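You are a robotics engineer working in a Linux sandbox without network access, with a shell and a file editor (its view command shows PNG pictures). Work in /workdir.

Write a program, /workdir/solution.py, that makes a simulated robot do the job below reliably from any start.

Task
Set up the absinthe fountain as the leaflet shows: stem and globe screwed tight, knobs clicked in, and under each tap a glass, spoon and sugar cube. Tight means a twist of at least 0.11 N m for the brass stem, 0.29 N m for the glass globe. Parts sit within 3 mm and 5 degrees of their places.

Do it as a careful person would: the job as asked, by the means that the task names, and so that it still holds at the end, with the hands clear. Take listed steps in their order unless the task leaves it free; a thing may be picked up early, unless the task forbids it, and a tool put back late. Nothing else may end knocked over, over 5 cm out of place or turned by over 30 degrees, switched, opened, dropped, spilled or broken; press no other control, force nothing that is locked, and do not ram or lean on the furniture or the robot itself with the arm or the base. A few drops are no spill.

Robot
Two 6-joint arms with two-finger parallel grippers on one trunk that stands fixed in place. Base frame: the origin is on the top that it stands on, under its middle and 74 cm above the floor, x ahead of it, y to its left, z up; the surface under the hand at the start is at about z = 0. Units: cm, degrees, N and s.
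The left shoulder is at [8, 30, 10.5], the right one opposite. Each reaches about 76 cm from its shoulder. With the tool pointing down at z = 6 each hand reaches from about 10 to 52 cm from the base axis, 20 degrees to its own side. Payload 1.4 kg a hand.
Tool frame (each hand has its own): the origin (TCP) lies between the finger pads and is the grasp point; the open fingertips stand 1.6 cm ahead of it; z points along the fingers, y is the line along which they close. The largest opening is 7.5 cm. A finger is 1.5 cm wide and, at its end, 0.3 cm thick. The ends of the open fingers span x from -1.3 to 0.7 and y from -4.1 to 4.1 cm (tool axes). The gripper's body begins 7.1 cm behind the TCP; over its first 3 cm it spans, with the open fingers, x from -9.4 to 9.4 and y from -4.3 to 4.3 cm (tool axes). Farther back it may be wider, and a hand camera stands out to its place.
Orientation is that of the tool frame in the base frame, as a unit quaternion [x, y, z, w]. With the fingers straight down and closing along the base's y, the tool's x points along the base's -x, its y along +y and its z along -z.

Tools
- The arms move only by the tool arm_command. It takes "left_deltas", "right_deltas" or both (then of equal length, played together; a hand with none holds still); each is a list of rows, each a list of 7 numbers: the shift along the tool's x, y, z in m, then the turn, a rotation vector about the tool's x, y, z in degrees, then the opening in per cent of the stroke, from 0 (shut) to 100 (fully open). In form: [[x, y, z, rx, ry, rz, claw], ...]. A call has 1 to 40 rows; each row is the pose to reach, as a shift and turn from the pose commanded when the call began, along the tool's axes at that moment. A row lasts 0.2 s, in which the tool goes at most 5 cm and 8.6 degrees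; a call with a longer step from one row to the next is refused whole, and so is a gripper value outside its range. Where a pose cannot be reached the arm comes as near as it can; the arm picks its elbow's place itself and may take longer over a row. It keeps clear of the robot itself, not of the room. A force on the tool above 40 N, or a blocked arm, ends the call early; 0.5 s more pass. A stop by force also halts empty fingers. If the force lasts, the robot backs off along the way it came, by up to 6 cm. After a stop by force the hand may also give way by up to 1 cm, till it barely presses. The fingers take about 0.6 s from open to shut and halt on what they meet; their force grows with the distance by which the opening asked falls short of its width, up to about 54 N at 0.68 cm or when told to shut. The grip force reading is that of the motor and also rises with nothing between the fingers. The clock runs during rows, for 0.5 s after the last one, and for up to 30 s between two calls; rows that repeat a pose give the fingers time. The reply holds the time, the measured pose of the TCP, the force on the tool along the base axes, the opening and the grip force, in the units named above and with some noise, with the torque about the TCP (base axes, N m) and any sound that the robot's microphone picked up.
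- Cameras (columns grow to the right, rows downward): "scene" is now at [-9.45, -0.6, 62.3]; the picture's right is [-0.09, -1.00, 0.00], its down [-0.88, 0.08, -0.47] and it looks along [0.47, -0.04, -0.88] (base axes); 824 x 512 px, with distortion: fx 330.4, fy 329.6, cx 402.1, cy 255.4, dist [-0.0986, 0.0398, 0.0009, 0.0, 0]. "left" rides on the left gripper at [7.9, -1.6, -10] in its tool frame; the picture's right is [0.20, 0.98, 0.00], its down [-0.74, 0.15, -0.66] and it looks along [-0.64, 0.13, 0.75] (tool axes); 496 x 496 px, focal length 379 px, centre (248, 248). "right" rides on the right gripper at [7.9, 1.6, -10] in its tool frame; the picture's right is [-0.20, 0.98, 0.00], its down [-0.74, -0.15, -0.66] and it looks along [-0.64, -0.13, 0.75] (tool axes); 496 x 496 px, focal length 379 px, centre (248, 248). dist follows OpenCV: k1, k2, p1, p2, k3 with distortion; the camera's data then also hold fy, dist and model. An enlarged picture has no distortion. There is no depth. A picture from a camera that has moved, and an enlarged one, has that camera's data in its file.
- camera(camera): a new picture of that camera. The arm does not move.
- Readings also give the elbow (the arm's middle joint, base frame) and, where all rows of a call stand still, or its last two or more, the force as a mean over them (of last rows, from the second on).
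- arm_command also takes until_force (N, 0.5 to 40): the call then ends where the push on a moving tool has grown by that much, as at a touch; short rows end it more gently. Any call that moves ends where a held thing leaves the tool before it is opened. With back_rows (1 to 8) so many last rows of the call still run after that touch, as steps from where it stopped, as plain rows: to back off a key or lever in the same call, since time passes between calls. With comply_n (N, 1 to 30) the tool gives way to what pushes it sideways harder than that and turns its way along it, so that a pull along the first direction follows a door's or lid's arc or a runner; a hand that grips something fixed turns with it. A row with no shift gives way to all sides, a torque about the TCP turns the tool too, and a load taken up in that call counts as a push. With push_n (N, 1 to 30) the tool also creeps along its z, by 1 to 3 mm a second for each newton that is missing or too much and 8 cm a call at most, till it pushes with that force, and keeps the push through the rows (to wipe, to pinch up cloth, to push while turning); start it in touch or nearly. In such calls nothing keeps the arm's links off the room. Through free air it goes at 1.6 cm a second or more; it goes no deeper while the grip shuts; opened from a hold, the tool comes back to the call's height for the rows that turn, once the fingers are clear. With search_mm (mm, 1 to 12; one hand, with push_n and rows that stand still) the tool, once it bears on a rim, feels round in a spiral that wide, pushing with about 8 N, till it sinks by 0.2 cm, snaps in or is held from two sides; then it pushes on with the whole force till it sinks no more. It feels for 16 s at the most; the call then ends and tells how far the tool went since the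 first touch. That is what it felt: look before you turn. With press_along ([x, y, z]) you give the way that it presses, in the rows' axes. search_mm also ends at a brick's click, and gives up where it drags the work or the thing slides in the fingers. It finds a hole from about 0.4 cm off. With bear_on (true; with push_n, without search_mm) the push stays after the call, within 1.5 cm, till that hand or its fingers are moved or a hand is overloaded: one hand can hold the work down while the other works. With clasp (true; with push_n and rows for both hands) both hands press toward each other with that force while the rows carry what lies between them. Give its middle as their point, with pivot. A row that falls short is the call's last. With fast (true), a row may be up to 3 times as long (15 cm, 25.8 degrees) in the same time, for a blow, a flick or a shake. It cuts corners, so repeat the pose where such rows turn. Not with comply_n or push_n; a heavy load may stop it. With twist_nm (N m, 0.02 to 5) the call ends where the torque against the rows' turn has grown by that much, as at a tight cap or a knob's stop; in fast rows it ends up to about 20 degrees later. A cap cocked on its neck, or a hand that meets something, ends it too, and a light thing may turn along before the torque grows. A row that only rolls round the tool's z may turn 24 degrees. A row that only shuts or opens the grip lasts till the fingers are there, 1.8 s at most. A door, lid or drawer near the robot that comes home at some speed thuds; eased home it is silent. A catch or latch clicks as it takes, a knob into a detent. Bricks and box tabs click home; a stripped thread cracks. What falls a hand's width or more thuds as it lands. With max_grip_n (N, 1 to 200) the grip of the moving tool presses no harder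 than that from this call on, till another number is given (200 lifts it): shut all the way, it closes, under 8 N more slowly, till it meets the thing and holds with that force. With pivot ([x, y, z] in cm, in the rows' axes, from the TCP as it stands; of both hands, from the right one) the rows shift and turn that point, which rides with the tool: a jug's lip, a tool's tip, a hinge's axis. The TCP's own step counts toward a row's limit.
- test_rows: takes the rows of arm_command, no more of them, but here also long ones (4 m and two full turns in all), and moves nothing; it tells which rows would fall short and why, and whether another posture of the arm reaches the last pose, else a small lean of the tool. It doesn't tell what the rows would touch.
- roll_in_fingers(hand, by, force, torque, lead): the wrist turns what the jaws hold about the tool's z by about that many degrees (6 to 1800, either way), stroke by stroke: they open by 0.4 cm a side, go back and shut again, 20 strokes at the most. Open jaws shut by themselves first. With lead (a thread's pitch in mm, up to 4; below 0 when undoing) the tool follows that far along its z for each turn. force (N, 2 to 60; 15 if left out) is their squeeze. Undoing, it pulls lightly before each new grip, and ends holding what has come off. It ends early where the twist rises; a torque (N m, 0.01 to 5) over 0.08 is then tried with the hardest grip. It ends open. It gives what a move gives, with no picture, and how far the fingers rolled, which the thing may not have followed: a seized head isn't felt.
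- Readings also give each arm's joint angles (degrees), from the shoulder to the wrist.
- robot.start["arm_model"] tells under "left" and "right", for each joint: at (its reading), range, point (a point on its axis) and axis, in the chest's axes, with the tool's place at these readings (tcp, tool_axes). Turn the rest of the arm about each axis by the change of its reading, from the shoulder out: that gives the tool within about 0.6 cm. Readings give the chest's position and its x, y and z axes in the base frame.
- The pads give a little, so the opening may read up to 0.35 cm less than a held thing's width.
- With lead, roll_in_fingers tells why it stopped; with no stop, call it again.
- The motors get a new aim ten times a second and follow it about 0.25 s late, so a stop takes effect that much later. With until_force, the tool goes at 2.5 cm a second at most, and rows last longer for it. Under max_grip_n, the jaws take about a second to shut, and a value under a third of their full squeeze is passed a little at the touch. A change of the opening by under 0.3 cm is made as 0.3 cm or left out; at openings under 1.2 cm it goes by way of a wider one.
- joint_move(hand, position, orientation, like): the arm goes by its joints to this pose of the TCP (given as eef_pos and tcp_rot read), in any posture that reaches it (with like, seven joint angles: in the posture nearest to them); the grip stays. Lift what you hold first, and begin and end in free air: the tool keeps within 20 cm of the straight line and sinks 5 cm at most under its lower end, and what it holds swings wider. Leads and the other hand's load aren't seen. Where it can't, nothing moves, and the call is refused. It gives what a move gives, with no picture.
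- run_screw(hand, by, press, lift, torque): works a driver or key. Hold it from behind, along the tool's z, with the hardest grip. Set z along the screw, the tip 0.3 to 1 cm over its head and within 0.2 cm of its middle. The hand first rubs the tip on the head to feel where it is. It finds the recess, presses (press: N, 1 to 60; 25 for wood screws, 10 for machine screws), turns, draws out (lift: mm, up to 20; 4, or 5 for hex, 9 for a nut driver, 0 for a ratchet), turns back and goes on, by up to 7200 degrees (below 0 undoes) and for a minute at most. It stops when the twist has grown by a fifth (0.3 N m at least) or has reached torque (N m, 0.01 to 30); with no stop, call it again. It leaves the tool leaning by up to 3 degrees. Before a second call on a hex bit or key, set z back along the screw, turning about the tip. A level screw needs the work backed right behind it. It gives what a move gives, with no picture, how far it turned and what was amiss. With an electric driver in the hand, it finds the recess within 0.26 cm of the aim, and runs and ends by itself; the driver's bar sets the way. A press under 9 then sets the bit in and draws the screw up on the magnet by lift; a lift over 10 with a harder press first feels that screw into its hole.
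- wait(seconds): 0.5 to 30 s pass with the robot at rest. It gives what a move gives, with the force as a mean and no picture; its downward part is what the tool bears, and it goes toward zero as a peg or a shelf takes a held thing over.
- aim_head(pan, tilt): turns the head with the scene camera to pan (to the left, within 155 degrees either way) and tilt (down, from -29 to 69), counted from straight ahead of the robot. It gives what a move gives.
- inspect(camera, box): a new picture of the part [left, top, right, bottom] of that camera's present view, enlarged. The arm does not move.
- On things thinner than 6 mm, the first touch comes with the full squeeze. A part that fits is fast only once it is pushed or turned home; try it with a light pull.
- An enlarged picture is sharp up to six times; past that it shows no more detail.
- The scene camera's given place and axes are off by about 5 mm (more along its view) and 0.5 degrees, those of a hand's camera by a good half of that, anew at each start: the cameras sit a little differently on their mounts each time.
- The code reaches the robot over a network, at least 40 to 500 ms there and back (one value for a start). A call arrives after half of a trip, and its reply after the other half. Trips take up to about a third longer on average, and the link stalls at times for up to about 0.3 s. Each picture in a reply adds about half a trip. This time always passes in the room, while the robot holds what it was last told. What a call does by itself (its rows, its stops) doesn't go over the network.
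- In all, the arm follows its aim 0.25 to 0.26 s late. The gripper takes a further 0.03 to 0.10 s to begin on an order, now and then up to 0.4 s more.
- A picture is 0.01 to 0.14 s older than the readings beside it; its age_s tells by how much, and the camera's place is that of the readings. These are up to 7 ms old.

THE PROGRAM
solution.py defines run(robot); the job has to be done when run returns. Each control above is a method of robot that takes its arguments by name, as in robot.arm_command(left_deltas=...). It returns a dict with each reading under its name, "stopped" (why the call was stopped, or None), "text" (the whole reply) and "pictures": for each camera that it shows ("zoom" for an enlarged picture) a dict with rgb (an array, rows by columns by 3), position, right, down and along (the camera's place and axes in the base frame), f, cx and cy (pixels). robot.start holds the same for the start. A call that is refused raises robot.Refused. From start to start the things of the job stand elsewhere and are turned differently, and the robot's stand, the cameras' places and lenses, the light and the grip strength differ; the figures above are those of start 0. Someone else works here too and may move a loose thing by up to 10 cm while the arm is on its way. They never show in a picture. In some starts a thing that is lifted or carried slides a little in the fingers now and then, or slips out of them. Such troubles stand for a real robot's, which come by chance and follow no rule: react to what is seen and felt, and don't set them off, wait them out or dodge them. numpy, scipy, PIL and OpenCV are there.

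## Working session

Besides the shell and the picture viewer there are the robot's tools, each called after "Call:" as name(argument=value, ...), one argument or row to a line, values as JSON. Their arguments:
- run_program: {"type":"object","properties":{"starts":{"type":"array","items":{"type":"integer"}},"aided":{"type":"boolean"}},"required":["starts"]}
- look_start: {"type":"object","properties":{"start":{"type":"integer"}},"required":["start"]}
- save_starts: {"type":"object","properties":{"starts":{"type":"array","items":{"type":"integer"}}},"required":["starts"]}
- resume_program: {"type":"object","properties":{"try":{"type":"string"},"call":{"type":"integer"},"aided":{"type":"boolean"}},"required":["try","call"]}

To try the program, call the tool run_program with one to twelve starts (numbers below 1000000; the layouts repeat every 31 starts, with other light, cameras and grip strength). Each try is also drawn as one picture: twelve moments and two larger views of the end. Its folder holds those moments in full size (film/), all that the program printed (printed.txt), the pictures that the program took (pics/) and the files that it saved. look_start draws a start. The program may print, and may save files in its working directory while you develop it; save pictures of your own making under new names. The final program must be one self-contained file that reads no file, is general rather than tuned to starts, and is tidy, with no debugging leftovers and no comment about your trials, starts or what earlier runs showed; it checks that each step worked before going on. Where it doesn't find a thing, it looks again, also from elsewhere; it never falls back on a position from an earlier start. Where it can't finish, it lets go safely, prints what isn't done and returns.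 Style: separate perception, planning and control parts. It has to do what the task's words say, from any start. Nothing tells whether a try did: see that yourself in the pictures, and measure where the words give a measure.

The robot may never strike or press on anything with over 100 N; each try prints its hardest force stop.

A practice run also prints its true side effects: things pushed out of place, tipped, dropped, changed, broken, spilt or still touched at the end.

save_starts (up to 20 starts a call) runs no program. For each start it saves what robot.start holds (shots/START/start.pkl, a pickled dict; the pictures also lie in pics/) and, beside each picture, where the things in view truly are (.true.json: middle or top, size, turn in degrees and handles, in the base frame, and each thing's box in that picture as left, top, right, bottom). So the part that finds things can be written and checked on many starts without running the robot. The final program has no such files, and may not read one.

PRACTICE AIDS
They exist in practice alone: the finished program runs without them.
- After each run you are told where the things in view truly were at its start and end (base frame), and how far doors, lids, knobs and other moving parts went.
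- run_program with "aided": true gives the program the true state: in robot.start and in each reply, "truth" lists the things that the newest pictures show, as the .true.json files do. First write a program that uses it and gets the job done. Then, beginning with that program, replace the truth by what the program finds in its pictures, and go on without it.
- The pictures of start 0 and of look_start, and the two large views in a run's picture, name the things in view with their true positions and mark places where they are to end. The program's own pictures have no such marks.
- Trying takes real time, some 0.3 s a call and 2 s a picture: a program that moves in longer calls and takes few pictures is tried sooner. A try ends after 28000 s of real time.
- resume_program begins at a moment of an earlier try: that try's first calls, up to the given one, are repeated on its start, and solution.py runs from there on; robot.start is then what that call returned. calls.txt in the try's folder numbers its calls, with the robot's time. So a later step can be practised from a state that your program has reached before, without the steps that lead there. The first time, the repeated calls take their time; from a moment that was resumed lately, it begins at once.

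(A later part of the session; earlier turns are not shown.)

View /workdir/t.png

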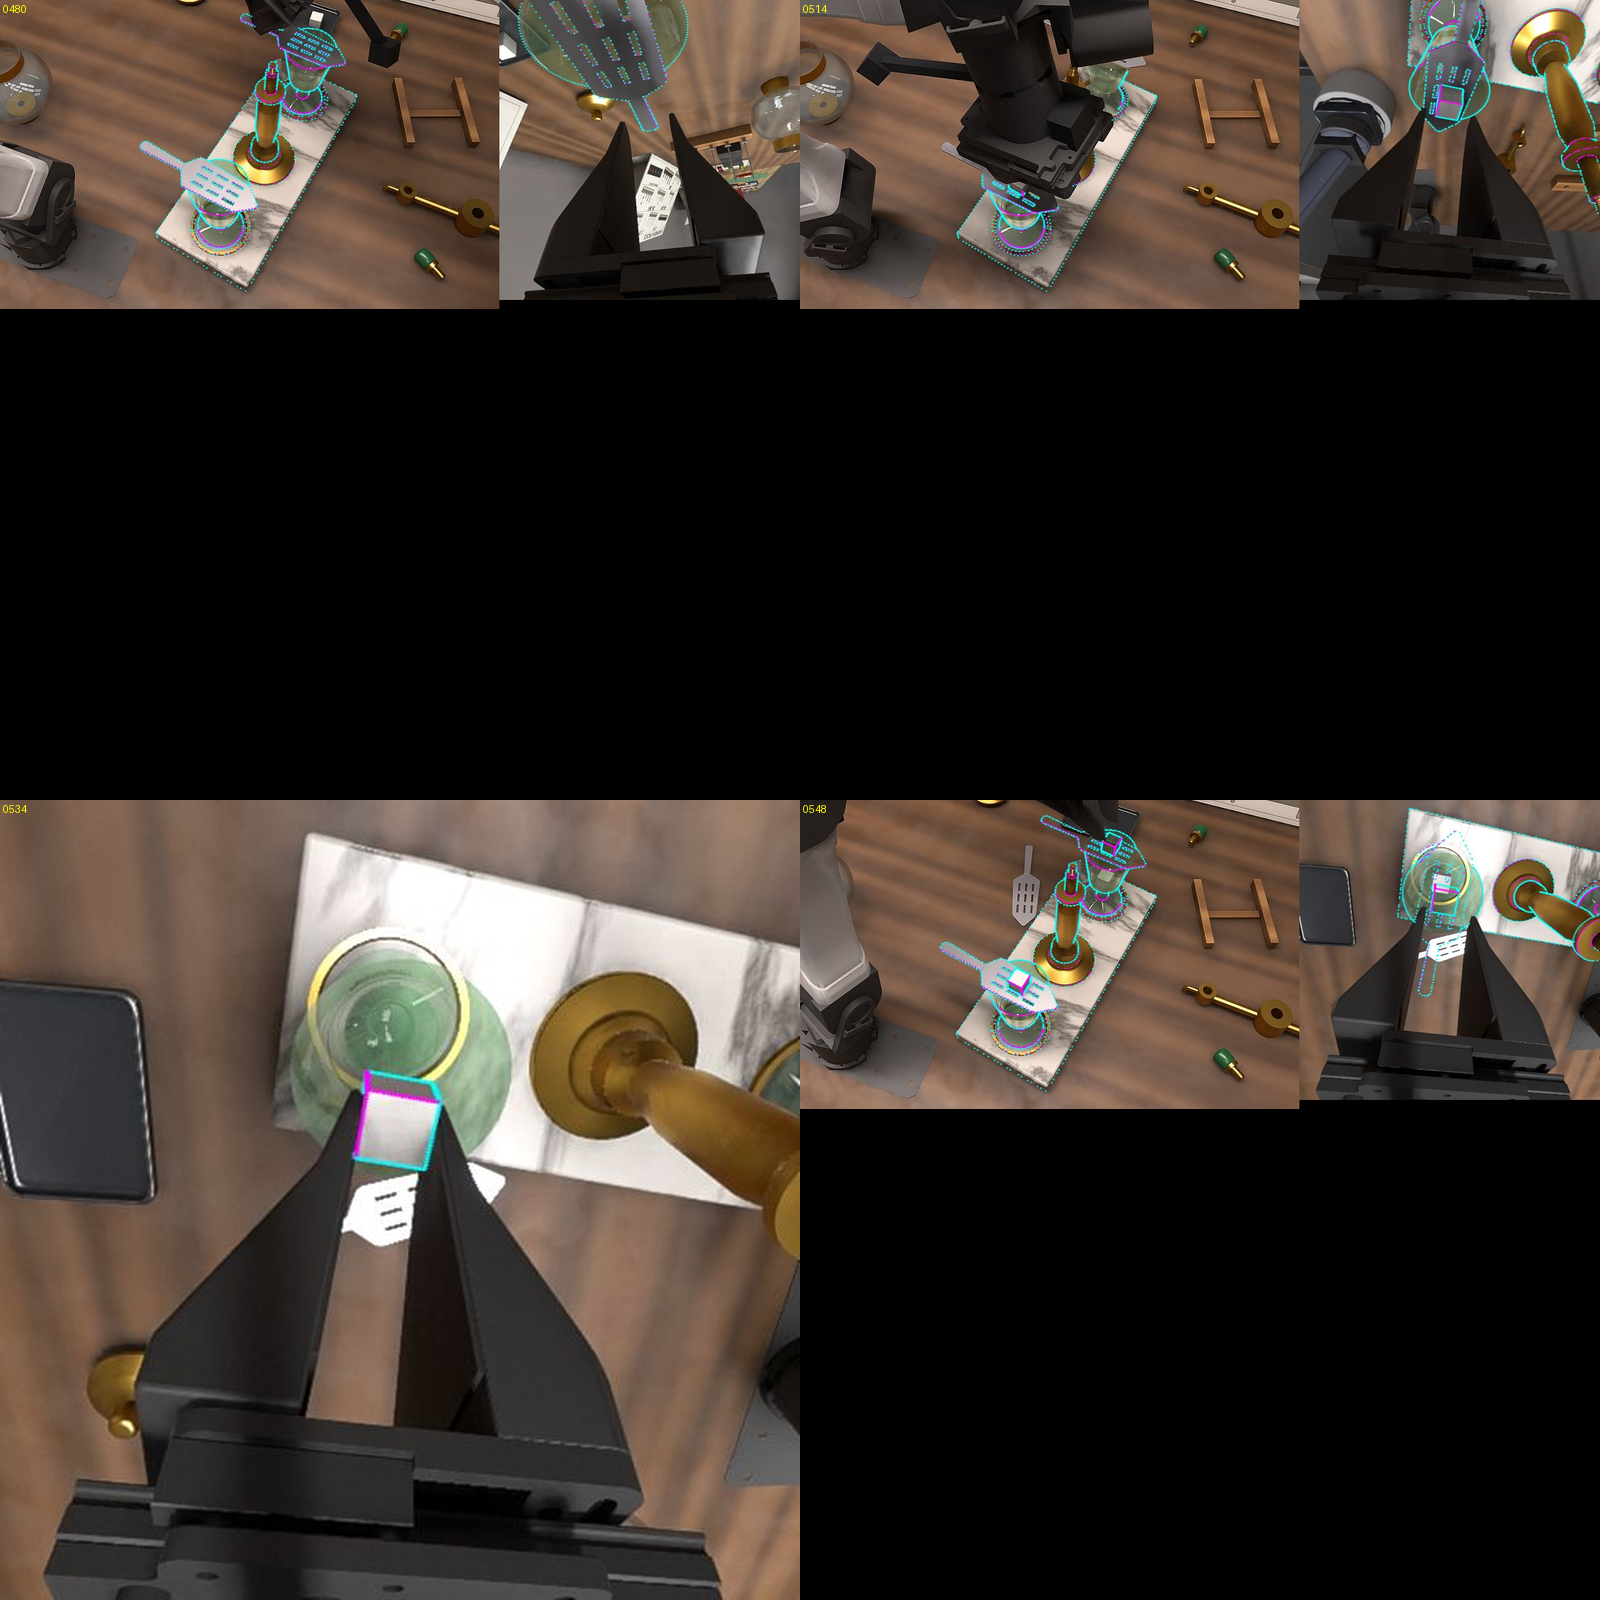

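```bash
cd /workdir; wc -l src/*.py; cat src/60_job.py
```

```text
    18 src/00_head.py
    99 src/10_geometry.py
   405 src/20_shapes.py
   383 src/30_vision.py
   174 src/35_search.py
   162 src/40_arm.py
   155 src/45_room.py
   313 src/47_grasps.py
   128 src/48_places.py
   214 src/50_rig.py
   184 src/52_scout.py
   393 src/55_hands.py
   339 src/60_job.py
    87 src/kin0.py
  3054 total


# ------------------------------------------------------------------------------------------------
# The job
# ------------------------------------------------------------------------------------------------

PATIENCE = 16   # setbacks at one place before giving up; half as many once its part is in it
STAGINGS = 4    # rounds of moving parts to where they can be reached


class Job:
    """Follows the leaflet, checks each step, and goes back to whatever is not right."""

    def __init__(self, robot):
        self.rig = Rig(robot)
        self.scout = Scout(self.rig)
        self.base, self.things = self.scout.base, self.scout.things
        self.planner = Planner(self.rig.arms, self.things, self.rig.head_pose[:3, 3])
        self.hands = Hands(self.rig, self.planner, self.scout)
        self.places, self.last_seen = leaflet_places(), {}
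        self.stagings, self.snaps_before = STAGINGS, {}

    def run(self):
        """A part that is in its place but cannot be put quite right does not hold up the later steps."""
        setbacks, misfits = collections.Counter(), collections.Counter()
        while True:
            place = next((place for place in self.places
                          if not place.done and not (place.thing and misfits[place] >= PATIENCE / 2)), None)
            if setbacks[place] >= PATIENCE:
                break
            try:
                self.find_all(place)
                if place:
                    self.fill(place)
                elif self.finish():
                    break
            except Setback as setback:
                print(f"Setback: {setback}")
                setbacks[place] += 1
                misfits[place] += bool(place and place.thing)
                self.recover(setback, setbacks[place] % 2 == 0)
        self.wind_up()

    # Finding

    def find_all(self, place):
        """Makes sure that the parts are known, at least those for this place."""
        if self.base not in self.things:
            self.scout.find_base()
            for sight in self.scout.survey():
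                self.scout.gather(sight, LEAST)
            self.last_seen = dict.fromkeys(self.scout.missing(), self.base.position)
            if not self.last_seen:
                self.planner.mark_out()
        self.follow_base()
        if any(arm.held for arm in self.rig.arms):
            return
        if self.last_seen or (place and place.kind in self.scout.missing()):
            self.look_again()
        if place and not place.thing and not self.loose(place.kind):
            raise Setback(f"no {place.kind} was found")

    def clear_view(self):
        for arm in self.rig.arms:
            self.hands.rise(arm, 8 * (norm(arm.q - PARKED) > 8))
            self.hands.park(arm)

    def follow_base(self):
        """Finds the base again if it is lost."""
        if "base" in self.last_seen:
            if not self.scout.follow_base(14):
                self.clear_view()
                if not self.scout.follow_base(30):
                    raise Setback("the base was not found")
            del self.last_seen["base"]

    def look_again(self):
        """Looks for missing parts near where they were, and then farther afield."""
        scout, places = self.scout, self.last_seen
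        self.search_near(places)
        if scout.missing():
            self.clear_view()
            self.planner.fences += [STANDING] * any(kind in TALL for kind in scout.missing())
            self.search_near(places)
            self.search_afield(list(places.values()))
        self.planner.mark_out()
        self.last_seen = {}
        scout.fruitless = scout.fruitless + 1 if scout.missing() else 0
        if scout.fruitless:
            scout.phantoms.clear()
        self.hands.vouched = {thing for kind, spot in places.items() for thing in scout.all(kind)
                              if norm(thing.middle - spot) < 0.8}

    def search_near(self, places):
        for kind, spot in places.items():
            if kind in self.scout.missing():
                self.rig.face(spot)
                self.search(self.scout.head_sight(self.rig.pan), around(spot, 15))

    def search_afield(self, spots):
        """Looks all round with the head, then from above with the hands, beginning at some spots."""
        scout, hands = self.scout, self.hands
        for sight in scout.survey() if scout.missing() else ():
            self.search(sight, REACH)
        spots = [spot * [1, 1, 0] for spot in spots]
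        spots += list(scout.blind_spots(spots[0] if spots else self.base.position)[:14])
        for spot in itertools.takewhile(lambda _: scout.missing(), spots):
            arm, postures = self.planner.vantage(spot)
            for posture in far_apart(postures, scout.fruitless % 4 + 1)[-1:]:
                hands.bring_out(arm)
                hands.travel(arm, posture, opening=OPENING)
                self.search(scout.hand_sight(arm), around(spot, 22))

    def search(self, sight, area):
        """Takes in the missing parts that a sight shows, lying any way, if a close look bears them out."""
        scout, known = self.scout, list(self.things)
        scout.gather(sight, scout.missing(), area, True)
        for thing in [thing for thing in self.things if thing not in known and thing.kind in PARTS]:
            if self.hands.measure(thing) < 0.4 - 0.05 * scout.fruitless:
                scout.strike_off(thing)

    def loose(self, kind):
        return [thing for thing in self.scout.all(kind) if all(place.thing is not thing for place in self.places)]

    def guides(self, place):
        """What the cameras go by near a place: the base, the stem and what the part rests on."""
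        near = dict.fromkeys([self.places[0], place.under])
        return [self.base] + [other.thing for other in near if other and other is not place and other.thing]

    # The steps

    def fill(self, place):
        """Does what is still to do at a place, or at a like one that is better done first."""
        if place.thing is None:
            free = [other for other in self.places if other.kind == place.kind and other.thing is None]
            held = [arm.held for arm in self.rig.arms if arm.held]
            if held and held[0].kind != place.kind:
                return self.put_aside(held[0])
            if self.stagings and not held:
                self.stage()
            _, thing, place, *_ = rehearse(self.planner, self.base, held or self.loose(place.kind), free)
            self.snaps_before[place] = self.rig.snaps
            arm = self.insert(thing, place)
        elif place.kind not in (*SCREWED, "knob"):
            arm = self.adjust(place)
        if place.kind in SCREWED:
            arm = self.hands.screw(place.thing, SCREWED[place.kind], self.guides(place))
            place.seat(place.thing, self.base)
        elif place.kind == "knob":
            arm = self.hands.click(place.thing, self.guides(place))
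            if self.rig.snaps == self.snaps_before[place]:
                raise Setback("the knob has not clicked")
            place.seat(place.thing, self.base)
        place.done = True
        for each in self.rig.arms:
            each.snags, each.mishaps = [], []
        self.review(arm)
        if not place.done:
            raise Setback(f"the {place.kind} is not quite in its place")

    def stage(self):
        """Moves the parts that would be out of reach when their turn comes."""
        while self.stagings:
            self.stagings -= 1
            free = [place for place in self.places if place.thing is None]
            things = [thing for kind in PARTS for thing in self.loose(kind)]
            moves = 0
            for thing, spots in hemmed_in(self.planner, self.base, things, free):
                if self.planner.route(thing, spots):
                    self.hands.set_down(*self.hands.bring(thing, spots))
                    moves += 1
            self.stagings *= moves > 0

    def insert(self, thing, place):
        """Brings a part to its place and leaves it there, not yet turned or pushed home."""
        hands, guides = self.hands, self.guides(place)
        arm, goal = hands.bring(thing, place.goal(self.base))
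        if place.kind in SCREWED:
            hands.line_up(arm, goal, 1.15, guides)
            hands.feel_in(arm, goal, 0.75, 0.25)
        elif place.kind == "crossarm":
            hands.line_up(arm, goal, 4.5, guides)
            hands.lower(arm, goal, 3.3)
            hands.feel_in(arm, goal, 3.0, 0.15)
        elif place.kind == "knob":
            place.under.thing.frame.reset(spread=FREEDOM["crossarm"])
            hands.line_up(arm, goal, 1.7, guides, 0.05)
            for height in (1.2, 0.7, 0.2):
                hands.lower(arm, goal, height)
        else:
            hands.line_up(arm, goal, 1.1 if place.kind == "lid" else 0.7, guides)
            hands.lower(arm, goal, 0.03 if place.kind == "glass" else 0.1)
        try:
            hands.let_go(arm)
        finally:
            if not arm.held:
                place.seat(thing, self.base, 0.15 * (place.kind in (*SCREWED, "knob")))
        return arm

    def adjust(self, place):
        """Puts right a part that is nearly in its place."""
        hands, thing, guides = self.hands, place.thing, self.guides(place)
        knobs = [other.thing for other in self.places if other.kind == "knob" and other.done]
        if place.kind == "crossarm" and knobs:
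            return hands.swing(thing, knobs, guides + [thing])
        hold, goal = hands.hold_on([thing])[1], place.goal(self.base)
        goal = goal.only(np.argmin([gap(thing.pose, pose)[1] for pose in goal.poses]))
        try:
            hands.take(thing, hold, 0.6, guides)
            hands.set_down(hold.arm, goal, guides, 0.1)
        finally:
            if hold.arm.held:
                place.thing = None
            elif thing.frame.parent is None:
                place.seat(thing, self.base)
        return hold.arm

    def put_aside(self, thing):
        stops = self.planner.stops(thing, Goal(thing.pose))[0][:100]
        self.hands.set_down(*self.hands.bring(thing, Goal(stops[:, None] @ TURNS[thing.kind])))

    # Checking

    def review(self, arm=None):
        """Measures the base and the parts on it anew, and notes which are not in their places."""
        rig, base = self.rig, self.base
        filled = [place for place in self.places if place.thing]
        parts = [place.thing for place in filled]
        rig.face(base.position)
        frame = rig.head_frame()
        views = [rig.head_view(frame, np.vstack([thing.corners() for thing in [base] + parts]))]
        views += [rig.hand_view(arm)] if arm else []
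        stand(base, base.pose, 0.3, 2)
        for place in filled:
            place.thing.frame.reset(spread=scatter(FREEDOM[place.kind]) / 6)
        self.hands.look(arm or rig.arms[0], [base] + parts, views)
        self.scout.fix_base()
        self.hands.confirm(base, views)
        doubtful = []
        for place in filled:
            frame = place.thing.frame
            before = frame.pose, frame.covariance
            borne, seen = revise(views, place.thing, self.things, scatter(FREEDOM[place.kind]))
            if (borne < 0.35 and seen > 0.6) or not place.is_right(base, self.places):
                doubtful.append(place)
                frame.reset(*before)
        for place in doubtful:
            self.examine(place)

    def examine(self, place):
        """Settles by a close look whether a part is in its place."""
        thing, spread = place.thing, scatter(FREEDOM[place.kind])
        others = [self.base] + [other.thing for other in self.places if other.thing and other is not place]
        views = self.hands.close_views(thing, others)
        thing.frame.reset(spread=spread / 3)
        Fit([(view, part) for part in others + [thing] for view in views], self.things)
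        borne, seen = revise(views, thing, self.things, spread)
        if borne < 0.3 and seen > 0.6:
            self.forget(thing)
        place.done = place.done and place.is_right(self.base, self.places)

    def finish(self):
        """Whether a last look, with the hands out of the way, finds nothing new to put right."""
        done = [place for place in self.places if place.done]
        for arm in self.rig.arms:
            self.hands.park(arm)
        self.review()
        return all(place.done for place in done)

    # Setbacks

    def recover(self, setback, afresh):
        """Gets the hands clear after a setback, forgets what is not where it was, and looks for harm done.

        To begin afresh, what is held is put down.
        """
        hands, lost = self.hands, setback.thing if isinstance(setback, Lost) else None
        doubtful = [place for place in self.places if lost and place.thing is lost]
        jolted = any(arm.snags or arm.held for arm in self.rig.arms)
        try:
            for arm in self.rig.arms:
                arm.mishaps.append(arm.q)
                if arm.held and (arm.held is lost or arm.width < arm.grip.width / 2):
                    lost, arm.held = arm.held, None
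                    doubtful = [place for place in self.places if place.thing is None and place.kind == lost.kind
                                and norm(self.base.pose @ place.pose[:, 3] - lost.pose[:, 3]) < 1.5]
                    for place in doubtful:
                        place.seat(lost, self.base)
            if lost in self.things and not doubtful:
                self.forget(lost)
            for arm in self.rig.arms:
                self.rig.relax(arm)
                if arm.engaged and not arm.held:
                    hands.let_go(arm)
                elif arm.held or (arm.snags and norm(arm.q - PARKED) > 8):
                    hands.rise(arm, 3)
            self.follow_base()
            for arm in self.rig.arms:
                if arm.held:
                    hands.look_in_hand(arm)
                    if afresh:
                        self.put_aside(arm.held)
            for place in doubtful:
                self.examine(place)
            if jolted and self.base in self.things and not any(arm.held for arm in self.rig.arms):
                self.review()
        except Setback as further:
            print(f"Setback: {further}")

    def forget(self, thing):
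        self.stagings = STAGINGS
        self.last_seen[thing.kind] = thing.middle
        if thing is not self.base:
            self.scout.strike_off(thing)
        for place in self.places:
            if place.thing is thing:
                place.thing, place.done = None, False

    def wind_up(self):
        """Lets go safely, takes the hands away and says what is not done."""
        for arm in self.rig.arms:
            with contextlib.suppress(Setback):
                if arm.held:
                    self.put_aside(arm.held)
            with contextlib.suppress(Setback):
                if arm.held:
                    self.hands.abandon(arm)
                elif arm.engaged:
                    self.hands.let_go(arm)
            with contextlib.suppress(Setback):
                self.hands.park(arm)
        undone = [place.kind for place in self.places if not place.done]
        print("Not done: " + ", ".join(undone) if undone else "The fountain is set up.")


def run(robot):
    job = Job(robot)
    job.rig.park_both()
    job.run()
```

```bash
cd /workdir; cat src/55_hands.py
```

```text
# ------------------------------------------------------------------------------------------------
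# Control: looking, taking, carrying and letting go
# ------------------------------------------------------------------------------------------------

FINGER_PLAY = 0.09   # both fingers together may stand this far to one side


def slip(arm, down, across, turn):
    """Covariance of the held thing's pose if it may have slid between the pads, down and across, and turned."""
    up, skew = arm.present()[2, :3], turn * (0.04 if arm.grip.flat else 0.3)
    pads = inverse(arm.held.frame.pose) @ rot_y(math.degrees(math.atan2(up[0], up[2])))
    return scatter((across, FINGER_PLAY, down, skew, turn, skew), pads)


def far_apart(postures, count):
    """Some of the postures: a middling one, then each as far from those before as can be."""
    chosen = []
    for _ in range(min(count, len(postures))):
        apart = [norm(postures - q) for q in chosen] or [-norm(postures - postures.mean(0))]
        chosen.append(postures[np.min(apart, 0).argmax()])
    return chosen


class Hands:
    """Moves things about, steered by the cameras."""

    def __init__(self, rig, planner, scout):
        self.rig, self.planner, self.scout = rig, planner, scout
        self.things, self.base = scout.things, scout.base
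        self.calibrated, self.vouched = set(), set()   # arms; things that were found again in the same place

    # Looking

    def views(self, arm, points):
        """New views of some points: the head's, enlarged round them, and the hand's."""
        rig = self.rig
        rig.face(points.mean(0))
        views = [rig.head_view(rig.head_frame(), points), rig.hand_view(arm)]
        return [view for view in views if view]

    def look(self, arm, wanted, views):
        """Fits the wanted things, and with them the hand's true pose, to the views."""
        arm.loosen()
        arm.lens.reset(spread=(0.02, 0.05))
        fit = Fit([(view, thing) for view in views for thing in wanted], self.things)
        arm.learn()
        arm.lens.reset(arm.lens.expected)
        for frame in fit.frames:
            if any(thing.frame.rides_on(frame) for thing in wanted) and frame is not arm.frame:
                frame.reset(spread=frame.posterior + 0.002 * frame.covariance)
        return fit

    def calibrate(self, arm):
        """Finds the hand camera's place from the fingers, and the arm's errors from views of a landmark."""
        landmark, q = self.planner.landmark(arm)
        if landmark.frame.parent is None and landmark is not self.base:
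            stand(landmark, landmark.pose, 0.3, 3)
        fingers, misses = [], 0
        for posture in far_apart(q, 5):
            self.travel(arm, posture, opening=OPENING)
            arm.lens.reset(arm.lens.pose, (0.3, 0.25))
            view = self.rig.hand_view(arm)
            view.blockers = [arm.palm]
            if Fit([(view, arm.fingers())]).traces:
                fingers.append(to_twist(inverse(arm.mount) @ arm.lens.pose))
            arm.lens.reset(arm.mount @ from_twist(np.median(fingers or [np.zeros(6)], 0)))
            view.blockers += [arm.fingers()] + self.rig.other(arm).body()
            fit = self.look(arm, [landmark], [view] if landmark is self.base else self.views(arm, landmark.corners()))
            misses += not fit.traces
            if misses == 2:
                raise Lost(landmark)
        self.calibrated.add(arm)

    def look_in_hand(self, arm, guides=(), points=None):
        """Finds how the held thing sits in the fingers, among the things that guide it."""
        thing, frame = arm.held, arm.held.frame
        if arm.width < arm.grip.width / 2:
            raise Lost(thing)
        views = self.views(arm, thing.corners() if points is None else points)
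        settling, sliding = slip(arm, 0.08, 0.04, 1.2), slip(arm, 0.3, 0.15, 5)
        frame.reset(arm.seat[0], arm.seat[1] + settling)
        if Fit([(views[-1], thing)], self.things).support(thing) < 0.55 or gap(frame.pose, arm.seat[0])[0] > 0.3:
            fitted = frame.pose
            revise(views[-1:], thing, self.things, sliding)
            if frame.pose is not fitted or gap(frame.pose, arm.seat[0])[0] > 0.3:
                arm.seat = frame.pose, sliding / 2
        frame.reset(arm.seat[0], arm.seat[1] + settling)
        self.look(arm, [*guides, thing], views)
        if guides:
            self.confirm(self.base, views)
        fitted = frame.pose
        borne, seen = revise(views, thing, self.things, sliding)
        if frame.pose is not fitted or not guides:
            arm.seat = frame.pose, frame.covariance
        if borne < 0.3 and seen > 1:
            raise Setback(f"the {thing.kind} is not seen in the hand")

    def measure(self, thing):
        """Measures a thing on the table from two sides. Returns how well the hand's views bear it out."""
        arm, postures = self.planner.vantage(thing.middle, thing)
        self.bring_out(arm)
        stand(thing, thing.pose, 2, 8)
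        by_head, by_hand = [], []
        for posture in far_apart(postures[:15], 2):
            self.travel(arm, posture, opening=OPENING)
            *by_head, view = self.views(arm, thing.corners())
            self.look(arm, [thing], by_head + [view])
            by_hand.append(view.detach())
        if thing.kind == "globe":
            turn_over(by_hand + by_head, thing, self.things)
        revise(by_hand + by_head, thing, self.things, askew(thing))
        borne, seen = agreement(by_hand, thing, self.things)
        return borne if seen > 0.3 else 1

    def close_views(self, thing, guides):
        """Enlarged views of a part on the fountain from two sides, by a hand's camera."""
        arm, postures = self.planner.vantage(thing.middle, thing)
        self.bring_out(arm)
        views = []
        for posture in far_apart(postures, 2):
            self.travel(arm, posture, opening=OPENING)
            self.look(arm, guides, [self.rig.hand_view(arm)])
            views += [view.detach() for view in [self.rig.hand_view(arm, thing.corners(), 4)] if view]
        return views

    def confirm(self, thing, views, least=0.4):
        """Makes sure that views which take in a thing show it where it is thought to be."""
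        borne, seen = agreement(views, thing, self.things)
        if seen > 0.25 and borne < least:
            raise Lost(thing)

    # Moving

    def travel(self, arm, goal, level=False, opening=None, pace=1.0):
        """Goes to a posture by a clear way; `level` keeps the held thing upright where it can."""
        load = upright = None
        width = arm.width if arm.held else max(arm.width, opening or 0)
        if arm.held:
            load = apply(arm.held.frame.pose, arm.held.shape.skin)
            upright = arm.held.frame.pose[:3, 2] if level else None
        search = functools.partial(self.planner.space(arm, arm.held, False).path, arm.q, goal, width, load)
        legs = search(upright) or (search() if level else None)
        if legs is None:
            arm.snags.append(goal)
            raise Setback(f"the {arm.name} arm has no clear way")
        self.rig.follow(arm, legs, pace, 3, opening)

    def park(self, arm):
        if norm(arm.q - PARKED) > 8:
            self.travel(arm, PARKED)

    def bring_out(self, arm):
        """Makes an arm ready to work."""
        self.park(self.rig.other(arm))
        if arm not in self.calibrated:
            self.calibrate(arm)

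    def rise(self, arm, height):
        """Lifts the hand straight up by this much, or as far as that leads into the clear."""
        q = arm.solve(shift(0, 0, np.arange(0, height + 0.1, 0.5)) @ arm.present())
        load = arm.held and apply(arm.held.frame.pose, arm.held.shape.skin)
        gaps = self.planner.space(arm, arm.held, False).clearance(q, arm.width, load)
        free = np.append(gaps >= min(gaps[0] - 0.3, 1), False).argmin()
        if free > 1 and arm.room(q[1]) > 0:
            self.rig.follow(arm, [q[:free]], 0.3)

    def reach(self, thing, hold, guides=()):
        """Brings the open fingers round a thing."""
        arm, grip, grasp = hold
        self.travel(arm, arm.solve(thing.pose @ grasp @ shift(0, 0, -grip.back)), opening=grip.opening)
        arm.grip = grip
        views = self.views(arm, thing.corners())
        if guides:
            self.look(arm, [*guides, thing], views)
            self.confirm(self.base, views)
            self.confirm(thing, views, 0.3)
        else:
            stand(thing, thing.pose, 0.4, 5)
            if self.look(arm, [thing], views).support(thing) < 0.55 and thing not in self.vouched:
                raise Lost(thing)
            self.vouched.discard(thing)
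        self.rig.glide(arm, thing.pose @ grasp @ shift(0, 0, -grip.back / 2))
        arm.engaged = True
        self.rig.glide(arm, thing.pose @ grasp, 0.25, 0.1)
        if grip.press:
            self.rig.glide(arm, thing.pose @ grasp @ shift(0, 0, grip.press), 0.15)

    def shut_on(self, thing, hold):
        arm, grip, _ = hold
        self.rig.grip(arm, 0, grip.force)
        if not -0.6 < arm.width - grip.width < 0.42:
            raise Lost(thing)

    def take(self, thing, hold, lift=LIFT + 0.4, guides=()):
        """Takes a thing and lifts it."""
        arm = hold.arm
        self.reach(thing, hold, guides)
        self.shut_on(thing, hold)
        arm.held, arm.source = thing, thing.pose
        skew = 0 if hold.grip.flat else 1
        miss = to_twist(inverse(arm.present()) @ thing.pose @ hold.grasp) * [1, 0, 1, skew, 1, skew]
        thing.frame.parent = arm.frame
        thing.frame.reset(from_twist(miss) @ inverse(hold.grasp))
        arm.seat = thing.frame.pose, slip(arm, 0.13, 0.13, 3)
        self.rig.glide(arm, shift(0, 0, lift) @ arm.present(), within=0.4)
        self.look_in_hand(arm)

    def carry(self, arm, goal):
        """Carries the held thing to above the handiest of a goal's poses, and returns that one."""
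        thing = arm.held
        grasp = inverse(thing.frame.pose)
        costs = self.planner.goal_costs(self.planner.space(arm, thing), arm.grip, goal, grasp[None], True)[0]
        if np.isinf(costs).all():
            raise Setback(f"the {thing.kind} cannot be put in place as it is held")
        goal = goal.only(costs.argmin())
        level = thing.kind in ("glass", "globe") and lean(thing.pose) < 20
        self.travel(arm, arm.solve(shift(0, 0, goal.lift) @ goal.pose @ grasp), level, pace=0.7)
        return goal

    def line_up(self, arm, goal, height, guides, within=0.08):
        """Brings the held thing to this height straight above its goal, as the cameras show it."""
        thing = arm.held
        for attempt in range(8):
            points = np.vstack([thing.corners(), apply(goal.pose, thing.shape.corners)])
            self.look_in_hand(arm, guides, points)
            aim = shift(0, 0, height) @ goal.pose
            miss = norm((thing.position - aim[:3, 3]) * [1, 1, 0.3])
            if miss < within * (1 + attempt / 5) and gap(thing.pose, aim)[1] < 1.2 + attempt / 8:
                return
            self.rig.glide(arm, aim @ inverse(thing.frame.pose), 0.25, 0.06)
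        raise Setback(f"the {thing.kind} could not be lined up")

    def lower(self, arm, goal, height):
        self.rig.glide(arm, shift(0, 0, height) @ goal.pose @ inverse(arm.held.frame.pose), 0.15, 0.08)

    def height_over(self, arm, goal):
        return arm.held.position[2] - goal.pose[2, 3]

    def feel_in(self, arm, goal, rim, enough):
        """Lowers the held thing into a close fit, circling under a light push wherever it catches."""
        seat = goal.pose @ inverse(arm.held.frame.pose)
        self.rig.glide(arm, shift(0, 0, rim - 0.15) @ seat, 0.15)
        angles, radius, lead = np.linspace(0, 4 * np.pi, 17)[1:], 0.1, 0
        while radius < 0.6:
            before = self.height_over(arm, goal)
            if before < enough:
                return self.rig.relax(arm)
            radii = radius * np.minimum(np.minimum(angles, angles[-1] - angles) / 2, 1)
            heights = np.maximum(before - lead * angles / angles[-1], 0)
            postures = arm.solve(shift(radii * np.cos(angles), radii * np.sin(angles), heights) @ seat)
            self.rig.rows(arm, arm.pressing(postures, arm.held.position, 2), touching=True)
            sunk = before - self.height_over(arm, goal)
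            radius, lead = (0.06, min(2 * sunk, 0.6)) if sunk > 0.07 else (radius + 0.12, 0)
            if sunk > 0.07 and before - sunk < rim - 0.25:
                seat = shift(0, 0, sunk - before) @ arm.present()
        raise Setback(f"the {arm.held.kind} did not go in")

    def let_go(self, arm, pose=None):
        """Opens the fingers and draws the hand back. What it held is taken to rest at `pose`."""
        if arm.held:
            stand(arm.held, arm.held.pose if pose is None else pose, 0.25, 4)
        opening = min(OPENING, max(arm.grip.opening, arm.width + 0.8 * (arm.opening == 0)))
        self.rig.rows(arm, [self.rig.aim(arm)] * 3, np.linspace(arm.width, opening, 4)[1:])
        arm.held = None
        q = arm.solve(arm.present() @ shift(0, 0, -np.linspace(0, arm.grip.back + 0.3, 10)))
        self.rig.follow(arm, [q[:max(2, np.append(arm.room(q) > -1, False).argmin())]], 0.3)
        arm.engaged = False

    def abandon(self, arm):
        """Lowers the held thing onto whatever is under it, and lets go."""
        q = arm.solve(shift(0, 0, -np.arange(0, 40, 0.3)) @ arm.present())
        load = apply(arm.held.frame.pose, arm.held.shape.skin)
        free = np.append(self.planner.space(arm, arm.held, False).clearance(q, arm.width, load) > 0.1, False).argmin()
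        if free > 1:
            self.rig.follow(arm, [q[:free]], 0.3)
        self.let_go(arm)

    def set_down(self, arm, goal, guides=(), height=0.03):
        """Lowers the held thing onto its goal and lets go."""
        self.line_up(arm, goal, 0.7, guides, 0.08 if guides else 0.4)
        self.lower(arm, goal, height)
        self.let_go(arm, goal.pose)

    def bring(self, thing, goal):
        """Carries a thing to above its goal, setting it down and taking it anew where that is needed."""
        for _ in range(12):
            arm = next((arm for arm in self.rig.arms if arm.held is thing), None)
            if arm is None:
                self.scout.keep_watch()
            route = self.planner.route(thing, goal) or self.planner.imagine(caution=-1).route(thing, goal)
            if route is None:
                break
            if arm:
                where = self.carry(arm, route.first_stop)
                if route.first_stop is goal:
                    return arm, where
                self.set_down(arm, where)
                arm.mishaps.append(arm.q)
            else:
                ready = route.hold.arm in self.calibrated
                self.bring_out(route.hold.arm)
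                if ready:
                    self.take(thing, route.hold)
        raise Setback(f"no way was found to bring the {thing.kind} to its place")

    def hold_on(self, things):
        """The handiest hold on one of some things that stay about where they are, its arm made ready."""
        options = [(*self.planner.hold(thing, GRIPS[thing.kind][0]), thing) for thing in things]
        _, hold, thing = min(options, key=lambda option: option[0])
        if hold is None:
            raise Setback(f"the {thing.kind} cannot be reached")
        self.bring_out(hold.arm)
        return thing, hold

    def swing(self, crossarm, knobs, guides):
        """Takes the crossarm by a knob and swings it in line with the base."""
        knob, hold = self.hold_on(knobs)
        arm, base = hold.arm, self.base
        crossarm.frame.reset(spread=FREEDOM["crossarm"])
        self.reach(knob, hold, guides)
        self.rig.grip(arm, 0, 15)
        for _ in range(5):
            crossarm.frame.reset(spread=scatter((0.02, 0.02, 0.02, 0.1, 0.1, 1)))
            self.look(arm, guides, self.views(arm, crossarm.corners()))
            back = rot_z(-heading(crossarm.frame.pose[:3, 0]))
            if gap(back, np.eye(4))[1] < 0.4:
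                break
            self.rig.glide(arm, base.pose @ back @ inverse(base.pose) @ arm.present(), 0.15, 0.05)
            crossarm.frame.reset(back @ crossarm.frame.pose, FREEDOM["crossarm"])
        self.let_go(arm)
        return arm

    def click(self, knob, guides):
        """Pushes a knob home, harder and harder till it snaps."""
        hold = self.planner.push(knob)
        if hold is None:
            raise Setback("the knob cannot be pushed")
        rig, arm, hover = self.rig, hold.arm, HOVER * (hold.grip is PUSH)
        self.bring_out(arm)
        self.reach(knob, hold, guides)
        touch = shift(0, 0, -hover) @ knob.pose @ hold.grasp
        if hover:
            rig.glide(arm, touch, 0.15)
        else:
            self.shut_on(knob, hold)
        q, snaps = arm.solve(touch), rig.snaps
        for force in range(8, 37, 4):
            if rig.snaps == snaps:
                rig.ease(arm, arm.pressing(q, knob.position, force))
        rig.ease(arm, q)
        if hover:
            rig.glide(arm, shift(0, 0, 2 * hover) @ touch, 0.15)
        self.let_go(arm)
        return arm

    def screw(self, thing, torque, guides):
        """Turns a part down its thread stroke by stroke, till it holds against this torque."""
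        hold, span = self.planner.stroke(thing)
        if hold is None:
            raise Setback(f"the {thing.kind} cannot be turned")
        rig, arm = self.rig, hold.arm
        self.bring_out(arm)
        self.reach(thing, hold, guides)
        stroke = arm.solve(thing.pose @ rot_z(-np.linspace(0, span, span // 5 + 1)) @ hold.grasp)
        seated = False
        for _ in range(5 * 360 // span):
            self.shut_on(thing, hold)
            if not seated:
                seated = rig.rows(arm, list(stroke[1:]), touching=True, twist_nm=0.08)["stopped"]
            elif self.tighten(thing, hold, span, torque):
                self.let_go(arm)
                return arm
            else:
                seated = False
            back = stroke[norm(stroke - arm.q).argmin()::-1]
            rig.grip(arm, hold.grip.opening)
            rig.rows(arm, [*back, back[-1], back[-1]], touching=True)
        raise Setback(f"the {thing.kind} did not come tight")

    def tighten(self, thing, hold, span, torque):
        """Twists a gripped part harder and harder, without pushing it aside, till the wrist reads this torque."""
        arm, _, grasp = hold
        axis, readings = apply(thing.pose, grasp[2, 3] * UP), [0]
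        for twist in np.arange(0.3, 3.5, 0.1):
            angle = -heading((inverse(thing.pose) @ arm.present() @ inverse(grasp))[:3, 0])
            q = arm.solve(thing.pose @ rot_z(-angle) @ grasp)
            if angle > span or min(readings[-2:]) >= torque:
                break
            readings.append(self.rig.ease(arm, arm.pressing(q, axis, 5, twist))[arm.name + "_torque"][2])
        self.rig.ease(arm, arm.pressing(q, axis, 0, 0.2))
        return min(readings[-2:]) >= torque
```

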